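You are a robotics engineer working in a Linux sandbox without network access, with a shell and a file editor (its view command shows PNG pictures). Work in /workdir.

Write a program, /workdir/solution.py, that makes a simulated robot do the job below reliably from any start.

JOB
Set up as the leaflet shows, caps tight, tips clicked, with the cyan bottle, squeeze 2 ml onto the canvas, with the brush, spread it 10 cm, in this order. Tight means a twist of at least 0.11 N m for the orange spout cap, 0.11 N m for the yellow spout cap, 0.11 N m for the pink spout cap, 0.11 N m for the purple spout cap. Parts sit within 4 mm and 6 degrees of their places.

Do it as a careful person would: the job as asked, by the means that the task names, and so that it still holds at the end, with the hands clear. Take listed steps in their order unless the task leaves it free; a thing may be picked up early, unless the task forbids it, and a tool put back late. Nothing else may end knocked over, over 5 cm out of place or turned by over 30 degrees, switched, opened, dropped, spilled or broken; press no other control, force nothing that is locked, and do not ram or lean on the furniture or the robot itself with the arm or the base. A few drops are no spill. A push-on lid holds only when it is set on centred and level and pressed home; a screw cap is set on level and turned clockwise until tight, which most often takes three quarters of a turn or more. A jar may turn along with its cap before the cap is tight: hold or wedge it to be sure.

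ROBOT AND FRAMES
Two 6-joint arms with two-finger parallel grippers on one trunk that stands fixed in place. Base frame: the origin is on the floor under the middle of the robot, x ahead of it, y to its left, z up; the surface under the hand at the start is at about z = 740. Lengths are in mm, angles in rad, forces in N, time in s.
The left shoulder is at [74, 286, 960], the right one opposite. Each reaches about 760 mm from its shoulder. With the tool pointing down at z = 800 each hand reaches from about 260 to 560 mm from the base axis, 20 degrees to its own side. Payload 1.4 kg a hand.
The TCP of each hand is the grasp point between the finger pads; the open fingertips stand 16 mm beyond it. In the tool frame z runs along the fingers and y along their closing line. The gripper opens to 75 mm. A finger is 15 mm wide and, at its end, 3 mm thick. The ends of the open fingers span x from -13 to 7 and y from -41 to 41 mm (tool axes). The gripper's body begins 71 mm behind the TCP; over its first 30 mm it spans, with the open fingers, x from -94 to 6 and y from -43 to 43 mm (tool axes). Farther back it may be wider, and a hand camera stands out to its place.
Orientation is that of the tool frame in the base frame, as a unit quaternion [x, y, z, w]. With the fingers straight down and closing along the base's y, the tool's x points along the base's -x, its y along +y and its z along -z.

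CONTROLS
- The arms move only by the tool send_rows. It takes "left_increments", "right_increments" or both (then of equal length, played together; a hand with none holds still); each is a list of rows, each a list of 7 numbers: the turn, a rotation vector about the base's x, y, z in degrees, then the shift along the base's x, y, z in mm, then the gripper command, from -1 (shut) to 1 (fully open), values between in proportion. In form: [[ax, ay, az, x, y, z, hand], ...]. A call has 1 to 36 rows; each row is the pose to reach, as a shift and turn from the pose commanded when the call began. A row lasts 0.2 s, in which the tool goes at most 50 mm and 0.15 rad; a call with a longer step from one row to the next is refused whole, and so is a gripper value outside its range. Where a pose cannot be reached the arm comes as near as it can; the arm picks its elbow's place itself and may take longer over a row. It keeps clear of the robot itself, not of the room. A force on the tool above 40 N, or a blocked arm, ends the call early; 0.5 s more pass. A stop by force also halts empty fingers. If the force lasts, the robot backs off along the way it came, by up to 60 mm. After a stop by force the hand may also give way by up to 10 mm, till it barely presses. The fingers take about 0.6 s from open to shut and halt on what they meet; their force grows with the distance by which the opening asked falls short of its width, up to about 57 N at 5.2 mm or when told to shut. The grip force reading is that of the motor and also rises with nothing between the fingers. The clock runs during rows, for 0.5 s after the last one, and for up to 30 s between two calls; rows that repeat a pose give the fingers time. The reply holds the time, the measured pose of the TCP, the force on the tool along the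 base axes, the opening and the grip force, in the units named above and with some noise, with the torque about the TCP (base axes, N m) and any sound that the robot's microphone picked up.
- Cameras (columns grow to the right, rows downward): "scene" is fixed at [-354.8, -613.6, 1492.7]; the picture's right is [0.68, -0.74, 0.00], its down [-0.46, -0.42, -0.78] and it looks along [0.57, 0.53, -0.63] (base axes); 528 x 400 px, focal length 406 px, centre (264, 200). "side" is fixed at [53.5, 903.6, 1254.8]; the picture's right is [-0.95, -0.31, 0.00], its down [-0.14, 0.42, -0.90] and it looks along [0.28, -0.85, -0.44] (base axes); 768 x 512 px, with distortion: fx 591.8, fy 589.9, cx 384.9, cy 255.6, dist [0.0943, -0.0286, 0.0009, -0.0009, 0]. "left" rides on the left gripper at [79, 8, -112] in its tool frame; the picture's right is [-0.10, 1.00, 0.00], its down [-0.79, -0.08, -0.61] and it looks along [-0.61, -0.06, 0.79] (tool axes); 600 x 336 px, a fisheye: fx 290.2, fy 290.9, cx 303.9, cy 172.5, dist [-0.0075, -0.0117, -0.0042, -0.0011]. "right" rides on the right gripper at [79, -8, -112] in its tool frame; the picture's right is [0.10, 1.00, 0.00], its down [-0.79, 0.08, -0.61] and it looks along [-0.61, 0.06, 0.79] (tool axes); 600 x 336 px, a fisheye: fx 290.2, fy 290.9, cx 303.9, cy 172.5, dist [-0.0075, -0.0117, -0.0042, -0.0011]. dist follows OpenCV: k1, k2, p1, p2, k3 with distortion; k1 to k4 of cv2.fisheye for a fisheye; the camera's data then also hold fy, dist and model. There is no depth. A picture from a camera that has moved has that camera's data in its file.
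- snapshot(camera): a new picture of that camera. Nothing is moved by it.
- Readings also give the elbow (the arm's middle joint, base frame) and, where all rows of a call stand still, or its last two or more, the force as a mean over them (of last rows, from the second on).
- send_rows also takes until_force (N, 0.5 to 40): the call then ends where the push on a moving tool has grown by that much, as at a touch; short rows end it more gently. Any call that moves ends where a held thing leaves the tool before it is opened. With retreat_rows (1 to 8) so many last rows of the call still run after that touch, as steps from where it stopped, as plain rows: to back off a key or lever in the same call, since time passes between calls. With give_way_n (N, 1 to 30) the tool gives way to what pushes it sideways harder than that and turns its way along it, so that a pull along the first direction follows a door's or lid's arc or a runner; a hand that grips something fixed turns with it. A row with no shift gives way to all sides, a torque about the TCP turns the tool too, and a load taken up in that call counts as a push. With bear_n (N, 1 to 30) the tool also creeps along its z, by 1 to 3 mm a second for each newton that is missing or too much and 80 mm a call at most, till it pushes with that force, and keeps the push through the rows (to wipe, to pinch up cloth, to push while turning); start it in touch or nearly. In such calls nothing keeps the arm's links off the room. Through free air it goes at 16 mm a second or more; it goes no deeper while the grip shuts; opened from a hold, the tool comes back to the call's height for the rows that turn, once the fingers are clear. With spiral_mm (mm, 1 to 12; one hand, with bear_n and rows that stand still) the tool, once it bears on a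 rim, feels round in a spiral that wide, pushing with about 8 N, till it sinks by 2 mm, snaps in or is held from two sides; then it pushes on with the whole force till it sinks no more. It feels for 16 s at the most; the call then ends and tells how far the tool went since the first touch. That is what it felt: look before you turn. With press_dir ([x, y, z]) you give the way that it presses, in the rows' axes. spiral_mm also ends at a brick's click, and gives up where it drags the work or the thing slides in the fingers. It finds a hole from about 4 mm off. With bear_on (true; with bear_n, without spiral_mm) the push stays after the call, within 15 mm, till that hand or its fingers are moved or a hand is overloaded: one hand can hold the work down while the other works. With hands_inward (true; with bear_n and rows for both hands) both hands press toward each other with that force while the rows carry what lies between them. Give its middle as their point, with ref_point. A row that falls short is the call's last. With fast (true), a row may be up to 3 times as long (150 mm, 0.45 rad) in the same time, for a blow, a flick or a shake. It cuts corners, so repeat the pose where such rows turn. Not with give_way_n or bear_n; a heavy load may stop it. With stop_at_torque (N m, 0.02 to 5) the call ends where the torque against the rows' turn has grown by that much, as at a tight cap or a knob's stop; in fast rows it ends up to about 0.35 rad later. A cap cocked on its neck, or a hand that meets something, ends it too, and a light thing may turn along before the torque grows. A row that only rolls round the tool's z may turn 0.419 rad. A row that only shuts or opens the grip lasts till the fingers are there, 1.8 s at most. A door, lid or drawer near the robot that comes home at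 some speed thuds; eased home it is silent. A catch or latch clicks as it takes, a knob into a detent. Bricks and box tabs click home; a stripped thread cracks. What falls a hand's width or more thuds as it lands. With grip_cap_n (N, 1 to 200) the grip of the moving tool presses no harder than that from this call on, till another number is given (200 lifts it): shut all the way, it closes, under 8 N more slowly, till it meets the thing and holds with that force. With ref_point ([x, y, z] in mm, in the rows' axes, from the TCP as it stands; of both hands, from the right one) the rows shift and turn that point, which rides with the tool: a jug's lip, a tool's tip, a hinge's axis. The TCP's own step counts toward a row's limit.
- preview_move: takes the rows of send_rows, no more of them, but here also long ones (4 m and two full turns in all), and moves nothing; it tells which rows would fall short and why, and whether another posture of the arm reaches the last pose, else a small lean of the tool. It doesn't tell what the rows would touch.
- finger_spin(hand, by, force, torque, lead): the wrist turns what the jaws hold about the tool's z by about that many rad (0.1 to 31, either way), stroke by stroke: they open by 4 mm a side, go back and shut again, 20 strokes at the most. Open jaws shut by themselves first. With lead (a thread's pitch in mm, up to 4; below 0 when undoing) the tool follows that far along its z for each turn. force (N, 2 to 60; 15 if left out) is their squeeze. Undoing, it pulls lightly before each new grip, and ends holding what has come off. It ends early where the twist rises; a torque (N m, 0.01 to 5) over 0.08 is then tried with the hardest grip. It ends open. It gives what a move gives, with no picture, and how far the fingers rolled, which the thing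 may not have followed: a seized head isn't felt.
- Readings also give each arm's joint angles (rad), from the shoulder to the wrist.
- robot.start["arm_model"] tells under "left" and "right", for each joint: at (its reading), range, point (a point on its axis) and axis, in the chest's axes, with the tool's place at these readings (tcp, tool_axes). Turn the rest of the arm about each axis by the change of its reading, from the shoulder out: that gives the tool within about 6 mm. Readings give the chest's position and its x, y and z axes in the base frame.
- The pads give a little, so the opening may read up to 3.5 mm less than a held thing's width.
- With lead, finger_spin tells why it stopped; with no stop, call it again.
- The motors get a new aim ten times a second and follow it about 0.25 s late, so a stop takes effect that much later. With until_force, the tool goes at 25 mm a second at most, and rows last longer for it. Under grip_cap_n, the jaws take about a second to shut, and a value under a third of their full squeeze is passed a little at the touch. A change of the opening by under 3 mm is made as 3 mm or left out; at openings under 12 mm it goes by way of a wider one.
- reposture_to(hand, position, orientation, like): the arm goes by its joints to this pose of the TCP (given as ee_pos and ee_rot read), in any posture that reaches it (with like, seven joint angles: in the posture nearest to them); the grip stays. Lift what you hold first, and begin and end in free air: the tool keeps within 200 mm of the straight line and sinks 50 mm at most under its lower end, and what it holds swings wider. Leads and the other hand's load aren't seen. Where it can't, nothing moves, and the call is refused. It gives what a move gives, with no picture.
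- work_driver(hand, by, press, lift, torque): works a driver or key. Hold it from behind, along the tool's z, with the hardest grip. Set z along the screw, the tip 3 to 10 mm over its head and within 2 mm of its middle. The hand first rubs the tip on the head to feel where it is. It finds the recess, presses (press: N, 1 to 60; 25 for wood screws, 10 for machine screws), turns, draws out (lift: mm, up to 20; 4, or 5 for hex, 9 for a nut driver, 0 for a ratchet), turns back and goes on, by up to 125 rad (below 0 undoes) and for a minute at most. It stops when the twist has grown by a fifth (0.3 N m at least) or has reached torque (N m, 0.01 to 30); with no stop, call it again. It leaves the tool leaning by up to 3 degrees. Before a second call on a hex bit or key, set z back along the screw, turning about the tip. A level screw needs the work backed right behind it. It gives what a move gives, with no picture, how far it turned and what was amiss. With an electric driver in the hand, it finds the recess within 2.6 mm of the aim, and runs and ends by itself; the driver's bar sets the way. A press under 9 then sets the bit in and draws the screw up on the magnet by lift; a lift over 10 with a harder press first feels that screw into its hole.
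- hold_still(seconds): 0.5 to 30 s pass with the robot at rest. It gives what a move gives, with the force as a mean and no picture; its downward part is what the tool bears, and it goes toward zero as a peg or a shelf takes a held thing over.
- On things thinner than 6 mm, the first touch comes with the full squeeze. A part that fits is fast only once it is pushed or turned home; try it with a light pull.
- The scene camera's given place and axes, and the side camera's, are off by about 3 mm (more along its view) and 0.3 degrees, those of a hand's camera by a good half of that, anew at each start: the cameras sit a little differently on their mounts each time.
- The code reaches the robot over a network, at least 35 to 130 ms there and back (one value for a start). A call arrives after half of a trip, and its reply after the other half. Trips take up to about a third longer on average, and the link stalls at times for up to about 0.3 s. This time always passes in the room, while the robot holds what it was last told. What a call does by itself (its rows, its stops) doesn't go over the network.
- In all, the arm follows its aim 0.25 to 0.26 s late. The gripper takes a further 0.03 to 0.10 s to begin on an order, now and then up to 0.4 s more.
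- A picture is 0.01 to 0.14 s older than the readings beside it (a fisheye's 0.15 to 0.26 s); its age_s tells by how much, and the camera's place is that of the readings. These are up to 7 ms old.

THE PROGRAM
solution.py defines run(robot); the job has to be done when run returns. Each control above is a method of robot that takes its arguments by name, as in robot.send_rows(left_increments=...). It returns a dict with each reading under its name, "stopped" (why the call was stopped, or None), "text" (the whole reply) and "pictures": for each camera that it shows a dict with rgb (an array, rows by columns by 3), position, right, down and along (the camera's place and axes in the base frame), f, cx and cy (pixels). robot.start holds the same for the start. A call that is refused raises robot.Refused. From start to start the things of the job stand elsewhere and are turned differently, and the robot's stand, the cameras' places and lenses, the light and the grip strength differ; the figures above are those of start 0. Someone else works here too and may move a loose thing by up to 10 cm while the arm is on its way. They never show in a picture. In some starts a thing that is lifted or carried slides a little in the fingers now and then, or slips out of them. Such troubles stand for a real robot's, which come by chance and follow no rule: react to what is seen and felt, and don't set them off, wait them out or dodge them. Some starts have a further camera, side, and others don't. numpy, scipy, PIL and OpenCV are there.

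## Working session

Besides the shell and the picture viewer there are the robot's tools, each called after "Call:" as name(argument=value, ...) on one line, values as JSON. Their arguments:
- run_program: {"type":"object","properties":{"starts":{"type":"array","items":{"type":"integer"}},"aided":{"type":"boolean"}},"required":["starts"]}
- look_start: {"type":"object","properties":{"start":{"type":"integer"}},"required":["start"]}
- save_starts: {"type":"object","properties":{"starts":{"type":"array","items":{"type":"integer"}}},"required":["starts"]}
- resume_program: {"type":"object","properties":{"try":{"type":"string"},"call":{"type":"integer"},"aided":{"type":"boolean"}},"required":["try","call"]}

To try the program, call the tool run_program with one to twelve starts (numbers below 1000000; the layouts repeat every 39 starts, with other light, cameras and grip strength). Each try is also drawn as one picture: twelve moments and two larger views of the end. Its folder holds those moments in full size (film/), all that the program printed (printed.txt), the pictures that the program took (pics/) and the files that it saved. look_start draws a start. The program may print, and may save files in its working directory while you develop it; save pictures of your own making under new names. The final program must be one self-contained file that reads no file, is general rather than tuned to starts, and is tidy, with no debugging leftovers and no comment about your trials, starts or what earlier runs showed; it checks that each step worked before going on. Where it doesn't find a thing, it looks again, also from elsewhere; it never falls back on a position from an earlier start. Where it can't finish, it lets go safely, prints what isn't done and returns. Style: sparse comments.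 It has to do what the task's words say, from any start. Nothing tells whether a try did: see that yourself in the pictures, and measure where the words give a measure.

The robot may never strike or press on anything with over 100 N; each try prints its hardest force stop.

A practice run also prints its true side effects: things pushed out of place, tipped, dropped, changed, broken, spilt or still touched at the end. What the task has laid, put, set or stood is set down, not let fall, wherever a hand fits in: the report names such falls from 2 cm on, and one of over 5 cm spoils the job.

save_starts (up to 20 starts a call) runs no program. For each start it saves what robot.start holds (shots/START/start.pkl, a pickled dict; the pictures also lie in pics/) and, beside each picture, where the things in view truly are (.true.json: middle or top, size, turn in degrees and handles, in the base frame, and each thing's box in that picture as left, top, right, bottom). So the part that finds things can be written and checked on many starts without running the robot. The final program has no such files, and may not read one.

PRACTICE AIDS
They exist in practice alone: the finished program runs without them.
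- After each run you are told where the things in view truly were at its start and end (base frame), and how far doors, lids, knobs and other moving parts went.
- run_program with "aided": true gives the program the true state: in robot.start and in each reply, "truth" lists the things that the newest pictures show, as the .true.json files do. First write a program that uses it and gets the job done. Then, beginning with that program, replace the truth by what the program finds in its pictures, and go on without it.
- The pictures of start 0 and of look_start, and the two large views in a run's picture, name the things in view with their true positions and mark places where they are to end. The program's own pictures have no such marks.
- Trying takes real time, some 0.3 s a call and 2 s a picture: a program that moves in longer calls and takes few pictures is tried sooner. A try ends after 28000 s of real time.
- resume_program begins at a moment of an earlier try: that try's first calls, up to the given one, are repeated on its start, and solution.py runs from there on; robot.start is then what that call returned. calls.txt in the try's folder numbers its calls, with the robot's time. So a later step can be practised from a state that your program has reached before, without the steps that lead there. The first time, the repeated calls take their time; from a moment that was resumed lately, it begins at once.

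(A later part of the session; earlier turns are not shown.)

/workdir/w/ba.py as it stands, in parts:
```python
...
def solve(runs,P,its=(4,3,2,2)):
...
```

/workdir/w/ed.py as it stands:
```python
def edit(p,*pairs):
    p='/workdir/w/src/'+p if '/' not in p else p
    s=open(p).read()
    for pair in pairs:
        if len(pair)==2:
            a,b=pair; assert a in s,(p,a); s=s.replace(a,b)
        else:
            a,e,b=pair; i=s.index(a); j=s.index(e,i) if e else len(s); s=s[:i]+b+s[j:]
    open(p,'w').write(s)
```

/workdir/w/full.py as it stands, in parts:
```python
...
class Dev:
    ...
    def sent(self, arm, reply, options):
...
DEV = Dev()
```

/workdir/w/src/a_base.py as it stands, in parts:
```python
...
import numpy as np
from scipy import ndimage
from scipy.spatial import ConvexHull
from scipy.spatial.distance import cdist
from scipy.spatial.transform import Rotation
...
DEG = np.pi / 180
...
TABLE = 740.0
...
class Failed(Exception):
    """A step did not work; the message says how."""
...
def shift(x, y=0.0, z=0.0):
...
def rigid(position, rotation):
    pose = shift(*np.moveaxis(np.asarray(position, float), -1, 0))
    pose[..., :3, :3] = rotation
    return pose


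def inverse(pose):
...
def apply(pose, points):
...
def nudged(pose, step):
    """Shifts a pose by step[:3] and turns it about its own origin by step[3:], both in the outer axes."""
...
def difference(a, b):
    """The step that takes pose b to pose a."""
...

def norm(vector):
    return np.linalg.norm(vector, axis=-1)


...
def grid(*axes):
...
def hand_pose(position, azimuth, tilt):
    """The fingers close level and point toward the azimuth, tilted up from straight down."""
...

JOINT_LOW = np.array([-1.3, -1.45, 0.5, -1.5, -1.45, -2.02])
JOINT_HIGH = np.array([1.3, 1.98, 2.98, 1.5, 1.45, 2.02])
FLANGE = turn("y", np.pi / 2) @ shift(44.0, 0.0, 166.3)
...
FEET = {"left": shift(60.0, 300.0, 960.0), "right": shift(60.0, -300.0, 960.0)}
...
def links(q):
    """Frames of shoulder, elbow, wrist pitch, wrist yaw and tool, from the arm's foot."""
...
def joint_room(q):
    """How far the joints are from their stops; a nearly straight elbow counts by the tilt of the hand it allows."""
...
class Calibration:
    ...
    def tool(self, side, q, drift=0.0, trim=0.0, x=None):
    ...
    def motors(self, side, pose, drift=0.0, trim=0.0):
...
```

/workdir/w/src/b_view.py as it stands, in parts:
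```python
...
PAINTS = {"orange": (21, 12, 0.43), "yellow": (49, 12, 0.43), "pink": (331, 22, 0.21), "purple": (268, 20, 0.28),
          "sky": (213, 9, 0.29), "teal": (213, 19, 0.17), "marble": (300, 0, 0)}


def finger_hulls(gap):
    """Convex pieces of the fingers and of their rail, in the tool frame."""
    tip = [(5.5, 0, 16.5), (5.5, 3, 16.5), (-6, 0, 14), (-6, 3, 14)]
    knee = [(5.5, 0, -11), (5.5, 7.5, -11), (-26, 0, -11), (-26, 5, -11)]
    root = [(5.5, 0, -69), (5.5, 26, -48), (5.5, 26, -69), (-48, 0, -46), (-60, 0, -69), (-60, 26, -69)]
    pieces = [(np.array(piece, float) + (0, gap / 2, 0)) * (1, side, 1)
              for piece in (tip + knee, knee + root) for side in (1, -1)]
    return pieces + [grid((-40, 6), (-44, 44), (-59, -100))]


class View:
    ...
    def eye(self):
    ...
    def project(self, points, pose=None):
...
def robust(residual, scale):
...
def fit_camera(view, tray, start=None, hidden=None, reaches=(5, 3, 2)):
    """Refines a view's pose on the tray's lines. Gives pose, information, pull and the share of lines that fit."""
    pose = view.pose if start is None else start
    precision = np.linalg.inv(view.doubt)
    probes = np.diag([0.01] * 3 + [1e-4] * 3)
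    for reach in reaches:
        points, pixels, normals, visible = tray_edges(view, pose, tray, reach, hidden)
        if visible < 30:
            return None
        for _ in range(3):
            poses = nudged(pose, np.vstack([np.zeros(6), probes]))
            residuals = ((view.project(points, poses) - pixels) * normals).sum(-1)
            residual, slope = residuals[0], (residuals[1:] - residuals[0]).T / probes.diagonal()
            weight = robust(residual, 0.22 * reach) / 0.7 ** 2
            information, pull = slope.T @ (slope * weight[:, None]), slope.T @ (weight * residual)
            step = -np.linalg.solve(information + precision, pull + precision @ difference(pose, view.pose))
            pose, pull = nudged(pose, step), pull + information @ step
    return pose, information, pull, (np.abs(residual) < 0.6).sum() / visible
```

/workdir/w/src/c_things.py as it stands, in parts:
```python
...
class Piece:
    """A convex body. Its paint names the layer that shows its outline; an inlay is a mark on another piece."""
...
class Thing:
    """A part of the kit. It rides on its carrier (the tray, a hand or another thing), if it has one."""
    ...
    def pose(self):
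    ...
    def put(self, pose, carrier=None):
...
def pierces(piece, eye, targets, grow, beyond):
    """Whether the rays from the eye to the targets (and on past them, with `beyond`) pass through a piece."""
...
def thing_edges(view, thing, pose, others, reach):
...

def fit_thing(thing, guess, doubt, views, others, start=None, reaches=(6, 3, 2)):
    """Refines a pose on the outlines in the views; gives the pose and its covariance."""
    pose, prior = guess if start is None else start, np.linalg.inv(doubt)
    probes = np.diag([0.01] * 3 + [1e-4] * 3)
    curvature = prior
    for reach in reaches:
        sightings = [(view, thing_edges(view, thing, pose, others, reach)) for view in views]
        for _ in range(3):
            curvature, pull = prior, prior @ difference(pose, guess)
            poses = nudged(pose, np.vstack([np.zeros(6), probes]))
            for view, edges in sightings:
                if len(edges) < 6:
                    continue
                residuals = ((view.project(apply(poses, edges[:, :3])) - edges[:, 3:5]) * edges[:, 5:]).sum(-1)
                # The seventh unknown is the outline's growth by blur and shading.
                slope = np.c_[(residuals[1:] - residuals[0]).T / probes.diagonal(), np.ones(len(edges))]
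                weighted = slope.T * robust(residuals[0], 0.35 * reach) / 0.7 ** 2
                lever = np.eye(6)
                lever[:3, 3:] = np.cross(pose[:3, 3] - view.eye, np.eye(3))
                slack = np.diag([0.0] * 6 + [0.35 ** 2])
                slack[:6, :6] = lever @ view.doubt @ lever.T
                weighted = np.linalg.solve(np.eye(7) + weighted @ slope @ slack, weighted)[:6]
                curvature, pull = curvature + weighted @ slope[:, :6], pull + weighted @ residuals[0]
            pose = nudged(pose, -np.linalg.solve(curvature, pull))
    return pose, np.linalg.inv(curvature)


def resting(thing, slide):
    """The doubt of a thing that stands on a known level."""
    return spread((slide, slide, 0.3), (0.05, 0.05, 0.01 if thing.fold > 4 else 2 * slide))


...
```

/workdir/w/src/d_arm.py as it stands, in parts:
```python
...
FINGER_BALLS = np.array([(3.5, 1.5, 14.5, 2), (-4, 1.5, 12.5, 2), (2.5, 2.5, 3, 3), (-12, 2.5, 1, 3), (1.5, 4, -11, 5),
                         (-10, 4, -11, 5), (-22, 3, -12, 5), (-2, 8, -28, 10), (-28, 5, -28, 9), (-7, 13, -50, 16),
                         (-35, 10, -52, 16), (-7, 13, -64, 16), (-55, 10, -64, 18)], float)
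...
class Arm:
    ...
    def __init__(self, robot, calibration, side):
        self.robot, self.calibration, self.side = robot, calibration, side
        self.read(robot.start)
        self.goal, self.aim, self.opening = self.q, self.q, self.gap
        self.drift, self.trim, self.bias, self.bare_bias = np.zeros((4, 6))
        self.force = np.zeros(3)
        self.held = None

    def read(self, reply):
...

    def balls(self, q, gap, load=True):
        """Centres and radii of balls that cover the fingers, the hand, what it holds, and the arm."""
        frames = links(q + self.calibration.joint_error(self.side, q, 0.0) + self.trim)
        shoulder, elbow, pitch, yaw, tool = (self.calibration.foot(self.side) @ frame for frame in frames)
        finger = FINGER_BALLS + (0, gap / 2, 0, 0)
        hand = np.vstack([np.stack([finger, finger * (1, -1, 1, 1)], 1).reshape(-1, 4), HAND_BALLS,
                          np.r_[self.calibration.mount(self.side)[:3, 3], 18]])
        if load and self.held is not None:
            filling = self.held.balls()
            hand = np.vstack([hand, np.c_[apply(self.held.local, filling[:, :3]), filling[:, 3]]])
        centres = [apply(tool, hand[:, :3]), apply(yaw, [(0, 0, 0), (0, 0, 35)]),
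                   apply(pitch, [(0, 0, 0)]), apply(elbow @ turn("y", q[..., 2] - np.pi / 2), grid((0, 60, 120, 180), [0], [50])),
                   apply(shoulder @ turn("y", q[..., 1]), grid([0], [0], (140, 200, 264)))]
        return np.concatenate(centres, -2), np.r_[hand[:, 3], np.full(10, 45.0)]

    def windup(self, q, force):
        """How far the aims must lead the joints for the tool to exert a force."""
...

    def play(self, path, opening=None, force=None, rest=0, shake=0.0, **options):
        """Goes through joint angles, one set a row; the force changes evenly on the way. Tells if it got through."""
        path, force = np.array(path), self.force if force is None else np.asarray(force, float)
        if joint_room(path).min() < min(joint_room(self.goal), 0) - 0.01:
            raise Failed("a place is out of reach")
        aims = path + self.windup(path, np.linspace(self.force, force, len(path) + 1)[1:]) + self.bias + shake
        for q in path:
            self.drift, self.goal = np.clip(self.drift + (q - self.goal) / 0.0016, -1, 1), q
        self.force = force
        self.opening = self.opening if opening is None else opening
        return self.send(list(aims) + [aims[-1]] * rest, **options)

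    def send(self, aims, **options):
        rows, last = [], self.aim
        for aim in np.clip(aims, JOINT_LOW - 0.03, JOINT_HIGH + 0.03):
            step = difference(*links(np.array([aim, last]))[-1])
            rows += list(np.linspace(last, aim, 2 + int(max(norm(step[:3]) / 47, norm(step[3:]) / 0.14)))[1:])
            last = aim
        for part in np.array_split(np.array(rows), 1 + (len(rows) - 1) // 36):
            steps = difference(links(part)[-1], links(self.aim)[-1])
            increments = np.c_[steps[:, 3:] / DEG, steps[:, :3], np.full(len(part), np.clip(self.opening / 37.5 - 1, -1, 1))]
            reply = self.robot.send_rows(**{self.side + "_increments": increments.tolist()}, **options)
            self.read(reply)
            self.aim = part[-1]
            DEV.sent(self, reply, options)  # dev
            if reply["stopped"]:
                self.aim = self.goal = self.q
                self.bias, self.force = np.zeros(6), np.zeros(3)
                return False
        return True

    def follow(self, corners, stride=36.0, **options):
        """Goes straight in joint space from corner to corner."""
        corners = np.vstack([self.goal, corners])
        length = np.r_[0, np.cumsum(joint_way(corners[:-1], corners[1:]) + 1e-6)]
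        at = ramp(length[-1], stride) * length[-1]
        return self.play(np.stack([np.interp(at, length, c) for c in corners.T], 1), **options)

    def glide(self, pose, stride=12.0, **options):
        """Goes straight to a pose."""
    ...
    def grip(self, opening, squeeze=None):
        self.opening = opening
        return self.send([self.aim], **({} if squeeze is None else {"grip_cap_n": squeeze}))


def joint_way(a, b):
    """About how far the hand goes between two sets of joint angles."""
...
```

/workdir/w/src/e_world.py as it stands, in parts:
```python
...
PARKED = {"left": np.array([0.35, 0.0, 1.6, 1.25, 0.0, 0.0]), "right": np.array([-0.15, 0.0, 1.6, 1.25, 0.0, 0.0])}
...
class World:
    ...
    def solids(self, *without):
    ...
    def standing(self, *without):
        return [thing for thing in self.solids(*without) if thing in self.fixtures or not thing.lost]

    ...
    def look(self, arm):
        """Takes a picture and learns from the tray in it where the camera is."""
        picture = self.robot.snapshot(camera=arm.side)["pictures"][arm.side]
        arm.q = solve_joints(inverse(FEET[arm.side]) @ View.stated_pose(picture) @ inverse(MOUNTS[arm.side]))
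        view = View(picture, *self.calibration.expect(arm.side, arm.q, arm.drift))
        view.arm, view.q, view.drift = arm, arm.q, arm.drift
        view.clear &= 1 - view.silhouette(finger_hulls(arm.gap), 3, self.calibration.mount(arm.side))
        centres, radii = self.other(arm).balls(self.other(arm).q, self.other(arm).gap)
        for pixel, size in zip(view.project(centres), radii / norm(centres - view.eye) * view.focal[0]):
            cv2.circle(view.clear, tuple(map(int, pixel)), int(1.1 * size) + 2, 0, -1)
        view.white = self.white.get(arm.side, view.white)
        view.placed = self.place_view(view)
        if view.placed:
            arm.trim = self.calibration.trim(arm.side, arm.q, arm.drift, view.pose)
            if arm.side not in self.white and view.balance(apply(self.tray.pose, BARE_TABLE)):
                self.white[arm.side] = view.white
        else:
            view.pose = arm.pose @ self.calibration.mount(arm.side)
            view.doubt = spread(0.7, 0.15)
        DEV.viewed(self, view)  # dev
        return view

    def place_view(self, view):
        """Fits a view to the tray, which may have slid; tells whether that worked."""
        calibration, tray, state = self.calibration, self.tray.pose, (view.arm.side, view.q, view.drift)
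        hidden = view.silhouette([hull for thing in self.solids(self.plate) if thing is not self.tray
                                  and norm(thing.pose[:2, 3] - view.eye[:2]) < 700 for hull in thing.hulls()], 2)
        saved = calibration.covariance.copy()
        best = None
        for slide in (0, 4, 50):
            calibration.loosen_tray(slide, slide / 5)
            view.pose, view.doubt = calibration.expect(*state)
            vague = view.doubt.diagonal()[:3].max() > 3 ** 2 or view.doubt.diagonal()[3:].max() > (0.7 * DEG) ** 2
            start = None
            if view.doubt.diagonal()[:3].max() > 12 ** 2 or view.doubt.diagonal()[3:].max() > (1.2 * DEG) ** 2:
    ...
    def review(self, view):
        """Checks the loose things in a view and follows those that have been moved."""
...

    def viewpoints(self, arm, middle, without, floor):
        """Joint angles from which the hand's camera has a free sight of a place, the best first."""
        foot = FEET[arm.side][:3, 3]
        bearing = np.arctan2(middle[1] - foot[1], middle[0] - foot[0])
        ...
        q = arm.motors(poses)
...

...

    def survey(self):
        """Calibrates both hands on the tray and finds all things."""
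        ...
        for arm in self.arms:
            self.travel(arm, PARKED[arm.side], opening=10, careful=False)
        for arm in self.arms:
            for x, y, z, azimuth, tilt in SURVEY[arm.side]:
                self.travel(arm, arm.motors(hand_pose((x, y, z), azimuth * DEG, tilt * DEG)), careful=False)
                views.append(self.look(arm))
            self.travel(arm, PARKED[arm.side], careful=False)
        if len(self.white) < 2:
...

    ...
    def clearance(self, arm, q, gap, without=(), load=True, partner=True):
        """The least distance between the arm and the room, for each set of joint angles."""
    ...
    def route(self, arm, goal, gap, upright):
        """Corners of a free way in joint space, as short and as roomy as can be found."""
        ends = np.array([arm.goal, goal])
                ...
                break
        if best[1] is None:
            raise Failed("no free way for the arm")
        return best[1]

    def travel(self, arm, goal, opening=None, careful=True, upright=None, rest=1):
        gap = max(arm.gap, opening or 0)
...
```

```bash
cd /workdir/w; cp -r src src_old1; cat > e1.py <<'E'
from ed import edit
edit('a_base.py',
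('def norm(vector):','''def lever(offset):
    """Takes a step of a body at one point to its step at another, that far off."""
    matrix = np.eye(6)
    matrix[:3, 3:] = np.cross(offset, np.eye(3))
    return matrix


def swung(pose, pivot, spin):
    """Turns a pose about a point by a rotation vector."""
    centre = shift(*np.moveaxis(np.asarray(pivot, float), -1, 0))
    return nudged(centre, np.concatenate([0 * spin, spin], -1)) @ inverse(centre) @ pose


def norm(vector):'''),
('''    pose = shift(*np.moveaxis(np.asarray(position, float), -1, 0))
    pose[..., :3, :3] = rotation''','''    pose = shift(*np.moveaxis(np.asarray(position, float) + 0 * rotation[..., 0], -1, 0))
    pose[..., :3, :3] = rotation'''),
('''JOINT_LOW = np.array([-1.3, -1.45, 0.5, -1.5, -1.45, -2.02])
JOINT_HIGH = np.array([1.3, 1.98, 2.98, 1.5, 1.45, 2.02])''','''JOINT_LOW = np.array([-1.4, -1.45, 0.5, -1.5, -1.48, -2.02])
JOINT_HIGH = np.array([1.4, 1.98, 2.98, 1.5, 1.48, 2.02])'''),
('from scipy import ndimage\n','from scipy import ndimage\nfrom scipy.linalg import block_diag\n'))
edit('b_view.py',
('''    probes = np.diag([0.01] * 3 + [1e-4] * 3)
    for reach''','''    for reach'''),
('''            poses = nudged(pose, np.vstack([np.zeros(6), probes]))
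            residuals = ((view.project(points, poses) - pixels) * normals).sum(-1)
            residual, slope = residuals[0], (residuals[1:] - residuals[0]).T / probes.diagonal()''',
'''            residuals = ((view.project(points, nudged(pose, PROBES)) - pixels) * normals).sum(-1)
            residual, slope = residuals[0], (residuals[1:] - residuals[0]).T / PROBES.sum(0)'''),
('''          "sky": (213''','''          "sky": (213'''),
('def finger_hulls(gap):','''PROBES = np.vstack([np.zeros(6), np.diag([0.01] * 3 + [1e-4] * 3)])


def finger_hulls(gap):'''),
('''"marble": (300, 0, 0)}


''','''"marble": (300, 0, 0)}
'''))
edit('c_things.py',
('def fit_thing(','def resting(','''def adjust(things, guesses, doubt, views, others, reaches=(6, 3, 2)):
    """Fits things and cameras together to the outlines in the views.

    The doubt covers the steps of the things, then those of the cameras. Gives all these poses and their covariance.
    """
    guesses = np.array([*guesses, *(view.pose for view in views)])
    steps, poses, covariance = np.zeros(len(doubt)), guesses, doubt
    for reach in reaches:
        sightings = [(i, j, view, thing_edges(view, thing, view.pose @ inverse(poses[j]) @ poses[i], others, reach))
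                     for i, thing in enumerate(things) for j, view in enumerate(views, len(things))]
        for _ in range(3):
            curvature, pull = np.zeros_like(doubt), np.zeros_like(steps)
            for i, j, view, edges in sightings:
                if len(edges) < 6:
                    continue
                pixels = view.project(apply(nudged(poses[i], PROBES), edges[:, :3]), poses[j])
                residuals = ((pixels - edges[:, 3:5]) * edges[:, 5:]).sum(-1)
                slope = np.zeros((len(edges), len(poses), 6))
                slope[:, i] = (residuals[1:] - residuals[0]).T / PROBES.sum(0)
                slope[:, j] = -slope[:, i] @ lever(poses[i, :3, 3] - poses[j, :3, 3])
                slope = slope.reshape(len(edges), -1)
                # Blur and shading grow and shift a whole outline by a part of a pixel.
                common = np.c_[np.full(len(edges), 0.35), 0.2 * edges[:, 5:]]
                noise = np.diag(0.7 ** 2 / robust(residuals[0], 0.35 * reach)) + common @ common.T
                weighted = np.linalg.solve(noise, slope).T
                curvature, pull = curvature + weighted @ slope, pull + weighted @ residuals[0]
            covariance = np.linalg.solve(np.eye(len(doubt)) + doubt @ curvature, doubt)
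            steps = covariance @ (curvature @ steps - pull)
            poses = nudged(guesses, steps.reshape(-1, 6))
    return poses, covariance


def fit_thing(thing, guess, doubt, views, others, reaches=(6, 3, 2)):
    """Refines one thing's pose; gives it with its covariance."""
    poses, covariance = adjust([thing], [guess], block_diag(doubt, *(view.doubt for view in views)), views, others, reaches)
    return poses[0], covariance[:6, :6]


'''))
edit('d_arm.py',
('    def play(','    def follow(','''    def play(self, path, opening=None, force=None, rest=0, shake=0.0, **options):
        """Goes through joint angles, one set a row; tells whether it got through.

        Opening and force may be given for each row; a single force is built up evenly on the way.
        """
        path, force = np.array(path), self.force if force is None else np.asarray(force, float)
        if joint_room(path).min() < min(joint_room(self.goal), 0) - 0.01:
            raise Failed("a place is out of reach")
        forces = force if force.ndim > 1 else np.linspace(self.force, force, len(path) + 1)[1:]
        openings = np.broadcast_to(self.opening if opening is None else opening, len(path))
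        rows = np.c_[path + self.windup(path, forces) + self.bias + shake, openings]
        for q in path:
            self.drift, self.goal = np.clip(self.drift + (q - self.goal) / 0.0016, -1, 1), q
        self.force = forces[-1]
        return self.send(np.vstack([rows] + [rows[-1]] * rest), **options)

    def send(self, wanted, **options):
        """Sends rows of joint aims and opening, split where a step is too long."""
        rows, last = [], self.aim
        for aim, opening in zip(np.clip(wanted[:, :6], JOINT_LOW - 0.03, JOINT_HIGH + 0.03), wanted[:, 6]):
            step = difference(*links(np.array([aim, last]))[-1])
            count = 1 + int(max(norm(step[:3]) / 47, norm(step[3:]) / 0.14))
            rows += [np.r_[between, opening] for between in np.linspace(last, aim, count + 1)[1:]]
            last = aim
        self.heard = ""
        for part in np.array_split(np.array(rows), 1 + (len(rows) - 1) // 36):
            steps = difference(links(part[:, :6])[-1], links(self.aim)[-1])
            increments = np.c_[steps[:, 3:] / DEG, steps[:, :3], np.clip(part[:, 6] / 37.5 - 1, -1, 1)]
            reply = self.robot.send_rows(**{self.side + "_increments": increments.tolist()}, **options)
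            self.read(reply)
            self.aim, self.opening, self.heard = part[-1, :6], part[-1, 6], self.heard + reply["text"].lower()
            DEV.sent(self, reply, options)  # dev
            if reply["stopped"]:
                self.aim = self.goal = self.q
                self.force = np.zeros(3)
                return False
        return True

'''),
('''        self.opening = opening
        return self.send([self.aim], **''','''        return self.send(np.r_[self.aim, opening][None], **'''),
('        self.held = None\n','        self.held, self.heard = None, ""\n'),
('    def balls(self, q','''    def fingers(self):
        """The fingers as a thing that hides others; they are as dark as a hollow."""
        fingers = Thing("fingers", "fingers", pieces=[Piece(hull, "hollow") for hull in finger_hulls(self.gap)])
        fingers.put(self.pose)
        return fingers

    def balls(self, q'''))
edit('e_world.py',
('''        return [thing for thing in self.solids(*without) if thing in self.fixtures or not thing.lost]''',
'''        """What may hide a thing in a picture."""
        return ([thing for thing in self.solids(*without) if thing in self.fixtures or not thing.lost]
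                + [arm.fingers() for arm in self.arms])'''),
('''        centres, radii = self.other(arm).balls(self.other(arm).q, self.other(arm).gap)
        for pixel, size in zip(view.project(centres), radii / norm(centres - view.eye) * view.focal[0]):''',
'''        centres, radii = (rows[2 * len(FINGER_BALLS):] for rows in self.other(arm).balls(self.other(arm).q, 0, False))
        for pixel, size in zip(view.project(centres), radii / norm(centres - view.eye) * view.focal[0]):'''),
('''for thing in self.solids(self.plate) if thing is not self.tray
                                  and norm''','''for thing in self.solids() + [self.other(view.arm).fingers()]
                                  if thing is not self.tray and norm'''),
('    def viewpoints(','    def survey(','''    def viewpoints(self, arm, middle, without, floor, worker=None):
        """Joint angles from which the hand's camera has a free sight of a place, the best first.

        It looks from above, or else across the line of sight of the arm that works there.
        """
        foot, mount = FEET[arm.side][:3, 3], self.calibration.mount(arm.side)
        bearing = np.arctan2(middle[1] - foot[1], middle[0] - foot[0])
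        swing, tilt, reach, aside = grid(np.arange(-80, 81, 20), np.arange(-20, 53, 12), (210, 260, 320, 390, 470),
                                         (-0.7, -0.4, 0, 0.4, 0.7)).T
        poses = hand_pose(np.zeros(3), bearing + swing * DEG, tilt * DEG)
        rays = apply(rigid(np.zeros(3), (poses @ mount)[:, :3, :3]), np.c_[aside, 0.5 * aside ** 2 - 0.36, 0 * aside + 1][:, None])[:, 0]
        poses[:, :3, 3] = middle - rays / norm(rays)[:, None] * reach[:, None] - (poses @ mount)[:, :3, 3]
        q = np.vstack([arm.goal, arm.motors(poses)])
        q = q[joint_room(q) > 0.05]
        cameras = self.calibration.tool(arm.side, q) @ mount
        eyes = cameras[:, :3, 3]
        x, y, z = apply(inverse(cameras), middle)[:, 0].T
        good = (np.abs(x) < 0.8 * z) & (y > -0.42 * z) & (y < (0.6 * (x / z) ** 2 - 0.25) * z)
        good &= (cameras @ inverse(mount))[:, 2, 3] > floor
        q, eyes, aside = q[good], eyes[good], (x / z)[good]
        reach = norm(eyes - middle)
        rays = (middle - eyes) / reach[:, None]
        way = joint_way(q, arm.goal)
        cost = reach / 100 + np.abs(aside) + way / 400 + (way > 1)
        if worker is None:
            cost += 4 * (1 + rays[:, 2])
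        else:
            sight = middle - (worker.pose @ self.calibration.mount(worker.side))[:3, 3]
            cost += 2.5 / (norm(np.cross(rays, sight / norm(sight))) + 0.01) + 2 * (rays[:, 2] + 0.55) ** 2
            centres, radii = worker.balls(worker.q, worker.gap, False)
            along = np.minimum((centres - middle) @ rays.T, 0)
            gaps = norm((centres - middle)[:, None] - along[..., None] * rays) - radii[:, None]
            cost += np.interp(gaps.min(0), (-3, 4, 12), (6, 1, 0))
        for other in self.solids(*self.arms, *without):
            for piece in other.pieces:
                cost += 5 * pierces(piece, apply(inverse(other.pose), middle)[0], apply(inverse(other.pose), eyes), 4.0, False)
        q = q[np.argsort(cost)[:150]]
        return q[self.clearance(arm, q, 30, partner=worker is not None) > 25] if len(q) else q

    def look_at(self, arm, thing, floor=TABLE + 185):
        """Looks at a thing from above, with the other hand if this one cannot."""
        for arm in arm, self.other(arm):
            choices = self.viewpoints(arm, apply(thing.pose, thing.middle)[0], (thing,), floor)
            if len(choices):
                break
        else:
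            raise Failed(f"the {thing.name} cannot be looked at")
        self.travel(arm, choices[0], 10 if arm.held is None else None)
        view = self.look(arm)
        self.review(view)
        return view

    def watch(self, worker, middle, without):
        """Brings the free hand's camera to where it sees what the working hand does at a place."""
        arm = self.other(worker)
        choices = self.viewpoints(arm, middle, without, TABLE + 130, worker)
        if len(choices):
            self.travel(arm, choices[0], 10, insist=False)
        return len(choices) > 0

'''),
('''        if best[1] is None:
            raise Failed("no free way for the arm")
        return best[1]
''','''        return best[0] - joint_way(*ends) / 100, best[1]
'''),
('"""Corners of a free way in joint space, as short and as roomy as can be found."""','"""A short and roomy way in joint space: its cost beyond that of the straight way, and its corners."""'),
('    def travel(',None,'''    def travel(self, arm, goal, opening=None, upright=None, insist=True, rest=1):
        """Takes an arm to joint angles. With `insist`, the other arm is parked if it is in the way."""
        if joint_way(arm.goal, goal) < 1:
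            return
        other, gap = self.other(arm), max(arm.gap, opening or 0)
        upright = arm.held is not None if upright is None else upright
        insist = insist and other.held is None and joint_way(other.goal, PARKED[other.side]) > 20
        crowded = insist and self.clearance(arm, goal[None], gap, [self.tray, *self.things])[0] < 25
        cost, corners = (np.inf, None) if crowded else self.route(arm, goal, gap, upright)
        if insist and cost > 6:
            self.travel(other, PARKED[other.side], insist=False, rest=0)
            cost, corners = self.route(arm, goal, gap, upright)
        if corners is None:
            raise Failed("no free way for the arm")
        self.go(arm, corners, opening, rest)

    def go(self, arm, corners, opening=None, rest=1):
        arm.trim = np.zeros(6)
        if not arm.follow(corners, 40.0 if arm.held is None else 30.0, opening=opening, rest=rest):
            raise Failed("the arm was stopped on its way")
'''),
('self.travel(arm, PARKED[arm.side], opening=10, careful=False)','self.go(arm, PARKED[arm.side], 10, 0)'),
('self.travel(arm, arm.motors(hand_pose((x, y, z), azimuth * DEG, tilt * DEG)), careful=False)','self.go(arm, arm.motors(hand_pose((x, y, z), azimuth * DEG, tilt * DEG)))'),
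('self.travel(arm, PARKED[arm.side], careful=False)','self.go(arm, PARKED[arm.side], rest=0)'))
E
python e1.py; grep -n "make_way" src/*.py; sed -n 1,30p src/b_view.py
```

```text
src/f_hands.py:178:            self.make_way(arm)


# ---------------------------------------------------------------- pictures

# Hue, its tolerance, and the least vividness.
PAINTS = {"orange": (21, 12, 0.43), "yellow": (49, 12, 0.43), "pink": (331, 22, 0.21), "purple": (268, 20, 0.28),
          "sky": (213, 9, 0.29), "teal": (213, 19, 0.17), "marble": (300, 0, 0)}
PROBES = np.vstack([np.zeros(6), np.diag([0.01] * 3 + [1e-4] * 3)])


def finger_hulls(gap):
    """Convex pieces of the fingers and of their rail, in the tool frame."""
    tip = [(5.5, 0, 16.5), (5.5, 3, 16.5), (-6, 0, 14), (-6, 3, 14)]
    knee = [(5.5, 0, -11), (5.5, 7.5, -11), (-26, 0, -11), (-26, 5, -11)]
    root = [(5.5, 0, -69), (5.5, 26, -48), (5.5, 26, -69), (-48, 0, -46), (-60, 0, -69), (-60, 26, -69)]
    pieces = [(np.array(piece, float) + (0, gap / 2, 0)) * (1, side, 1)
              for piece in (tip + knee, knee + root) for side in (1, -1)]
    return pieces + [grid((-40, 6), (-44, 44), (-59, -100))]


class View:
    """One picture with its lens, its pose and a mask of the pixels that show the room."""

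    def __init__(self, picture, pose=None, doubt=None):
        self.rgb = np.asarray(picture["rgb"])[..., :3]
        self.focal = np.array([picture["f"], picture.get("fy") or picture["f"]], float)
        self.centre = np.array([picture["cx"], picture["cy"]], float)
        self.fisheye = picture.get("model") == "fisheye"
        self.dist = np.zeros(5) if picture.get("dist") is None else np.asarray(picture["dist"], float)
        self.pose = self.stated_pose(picture) if pose is None else pose
```

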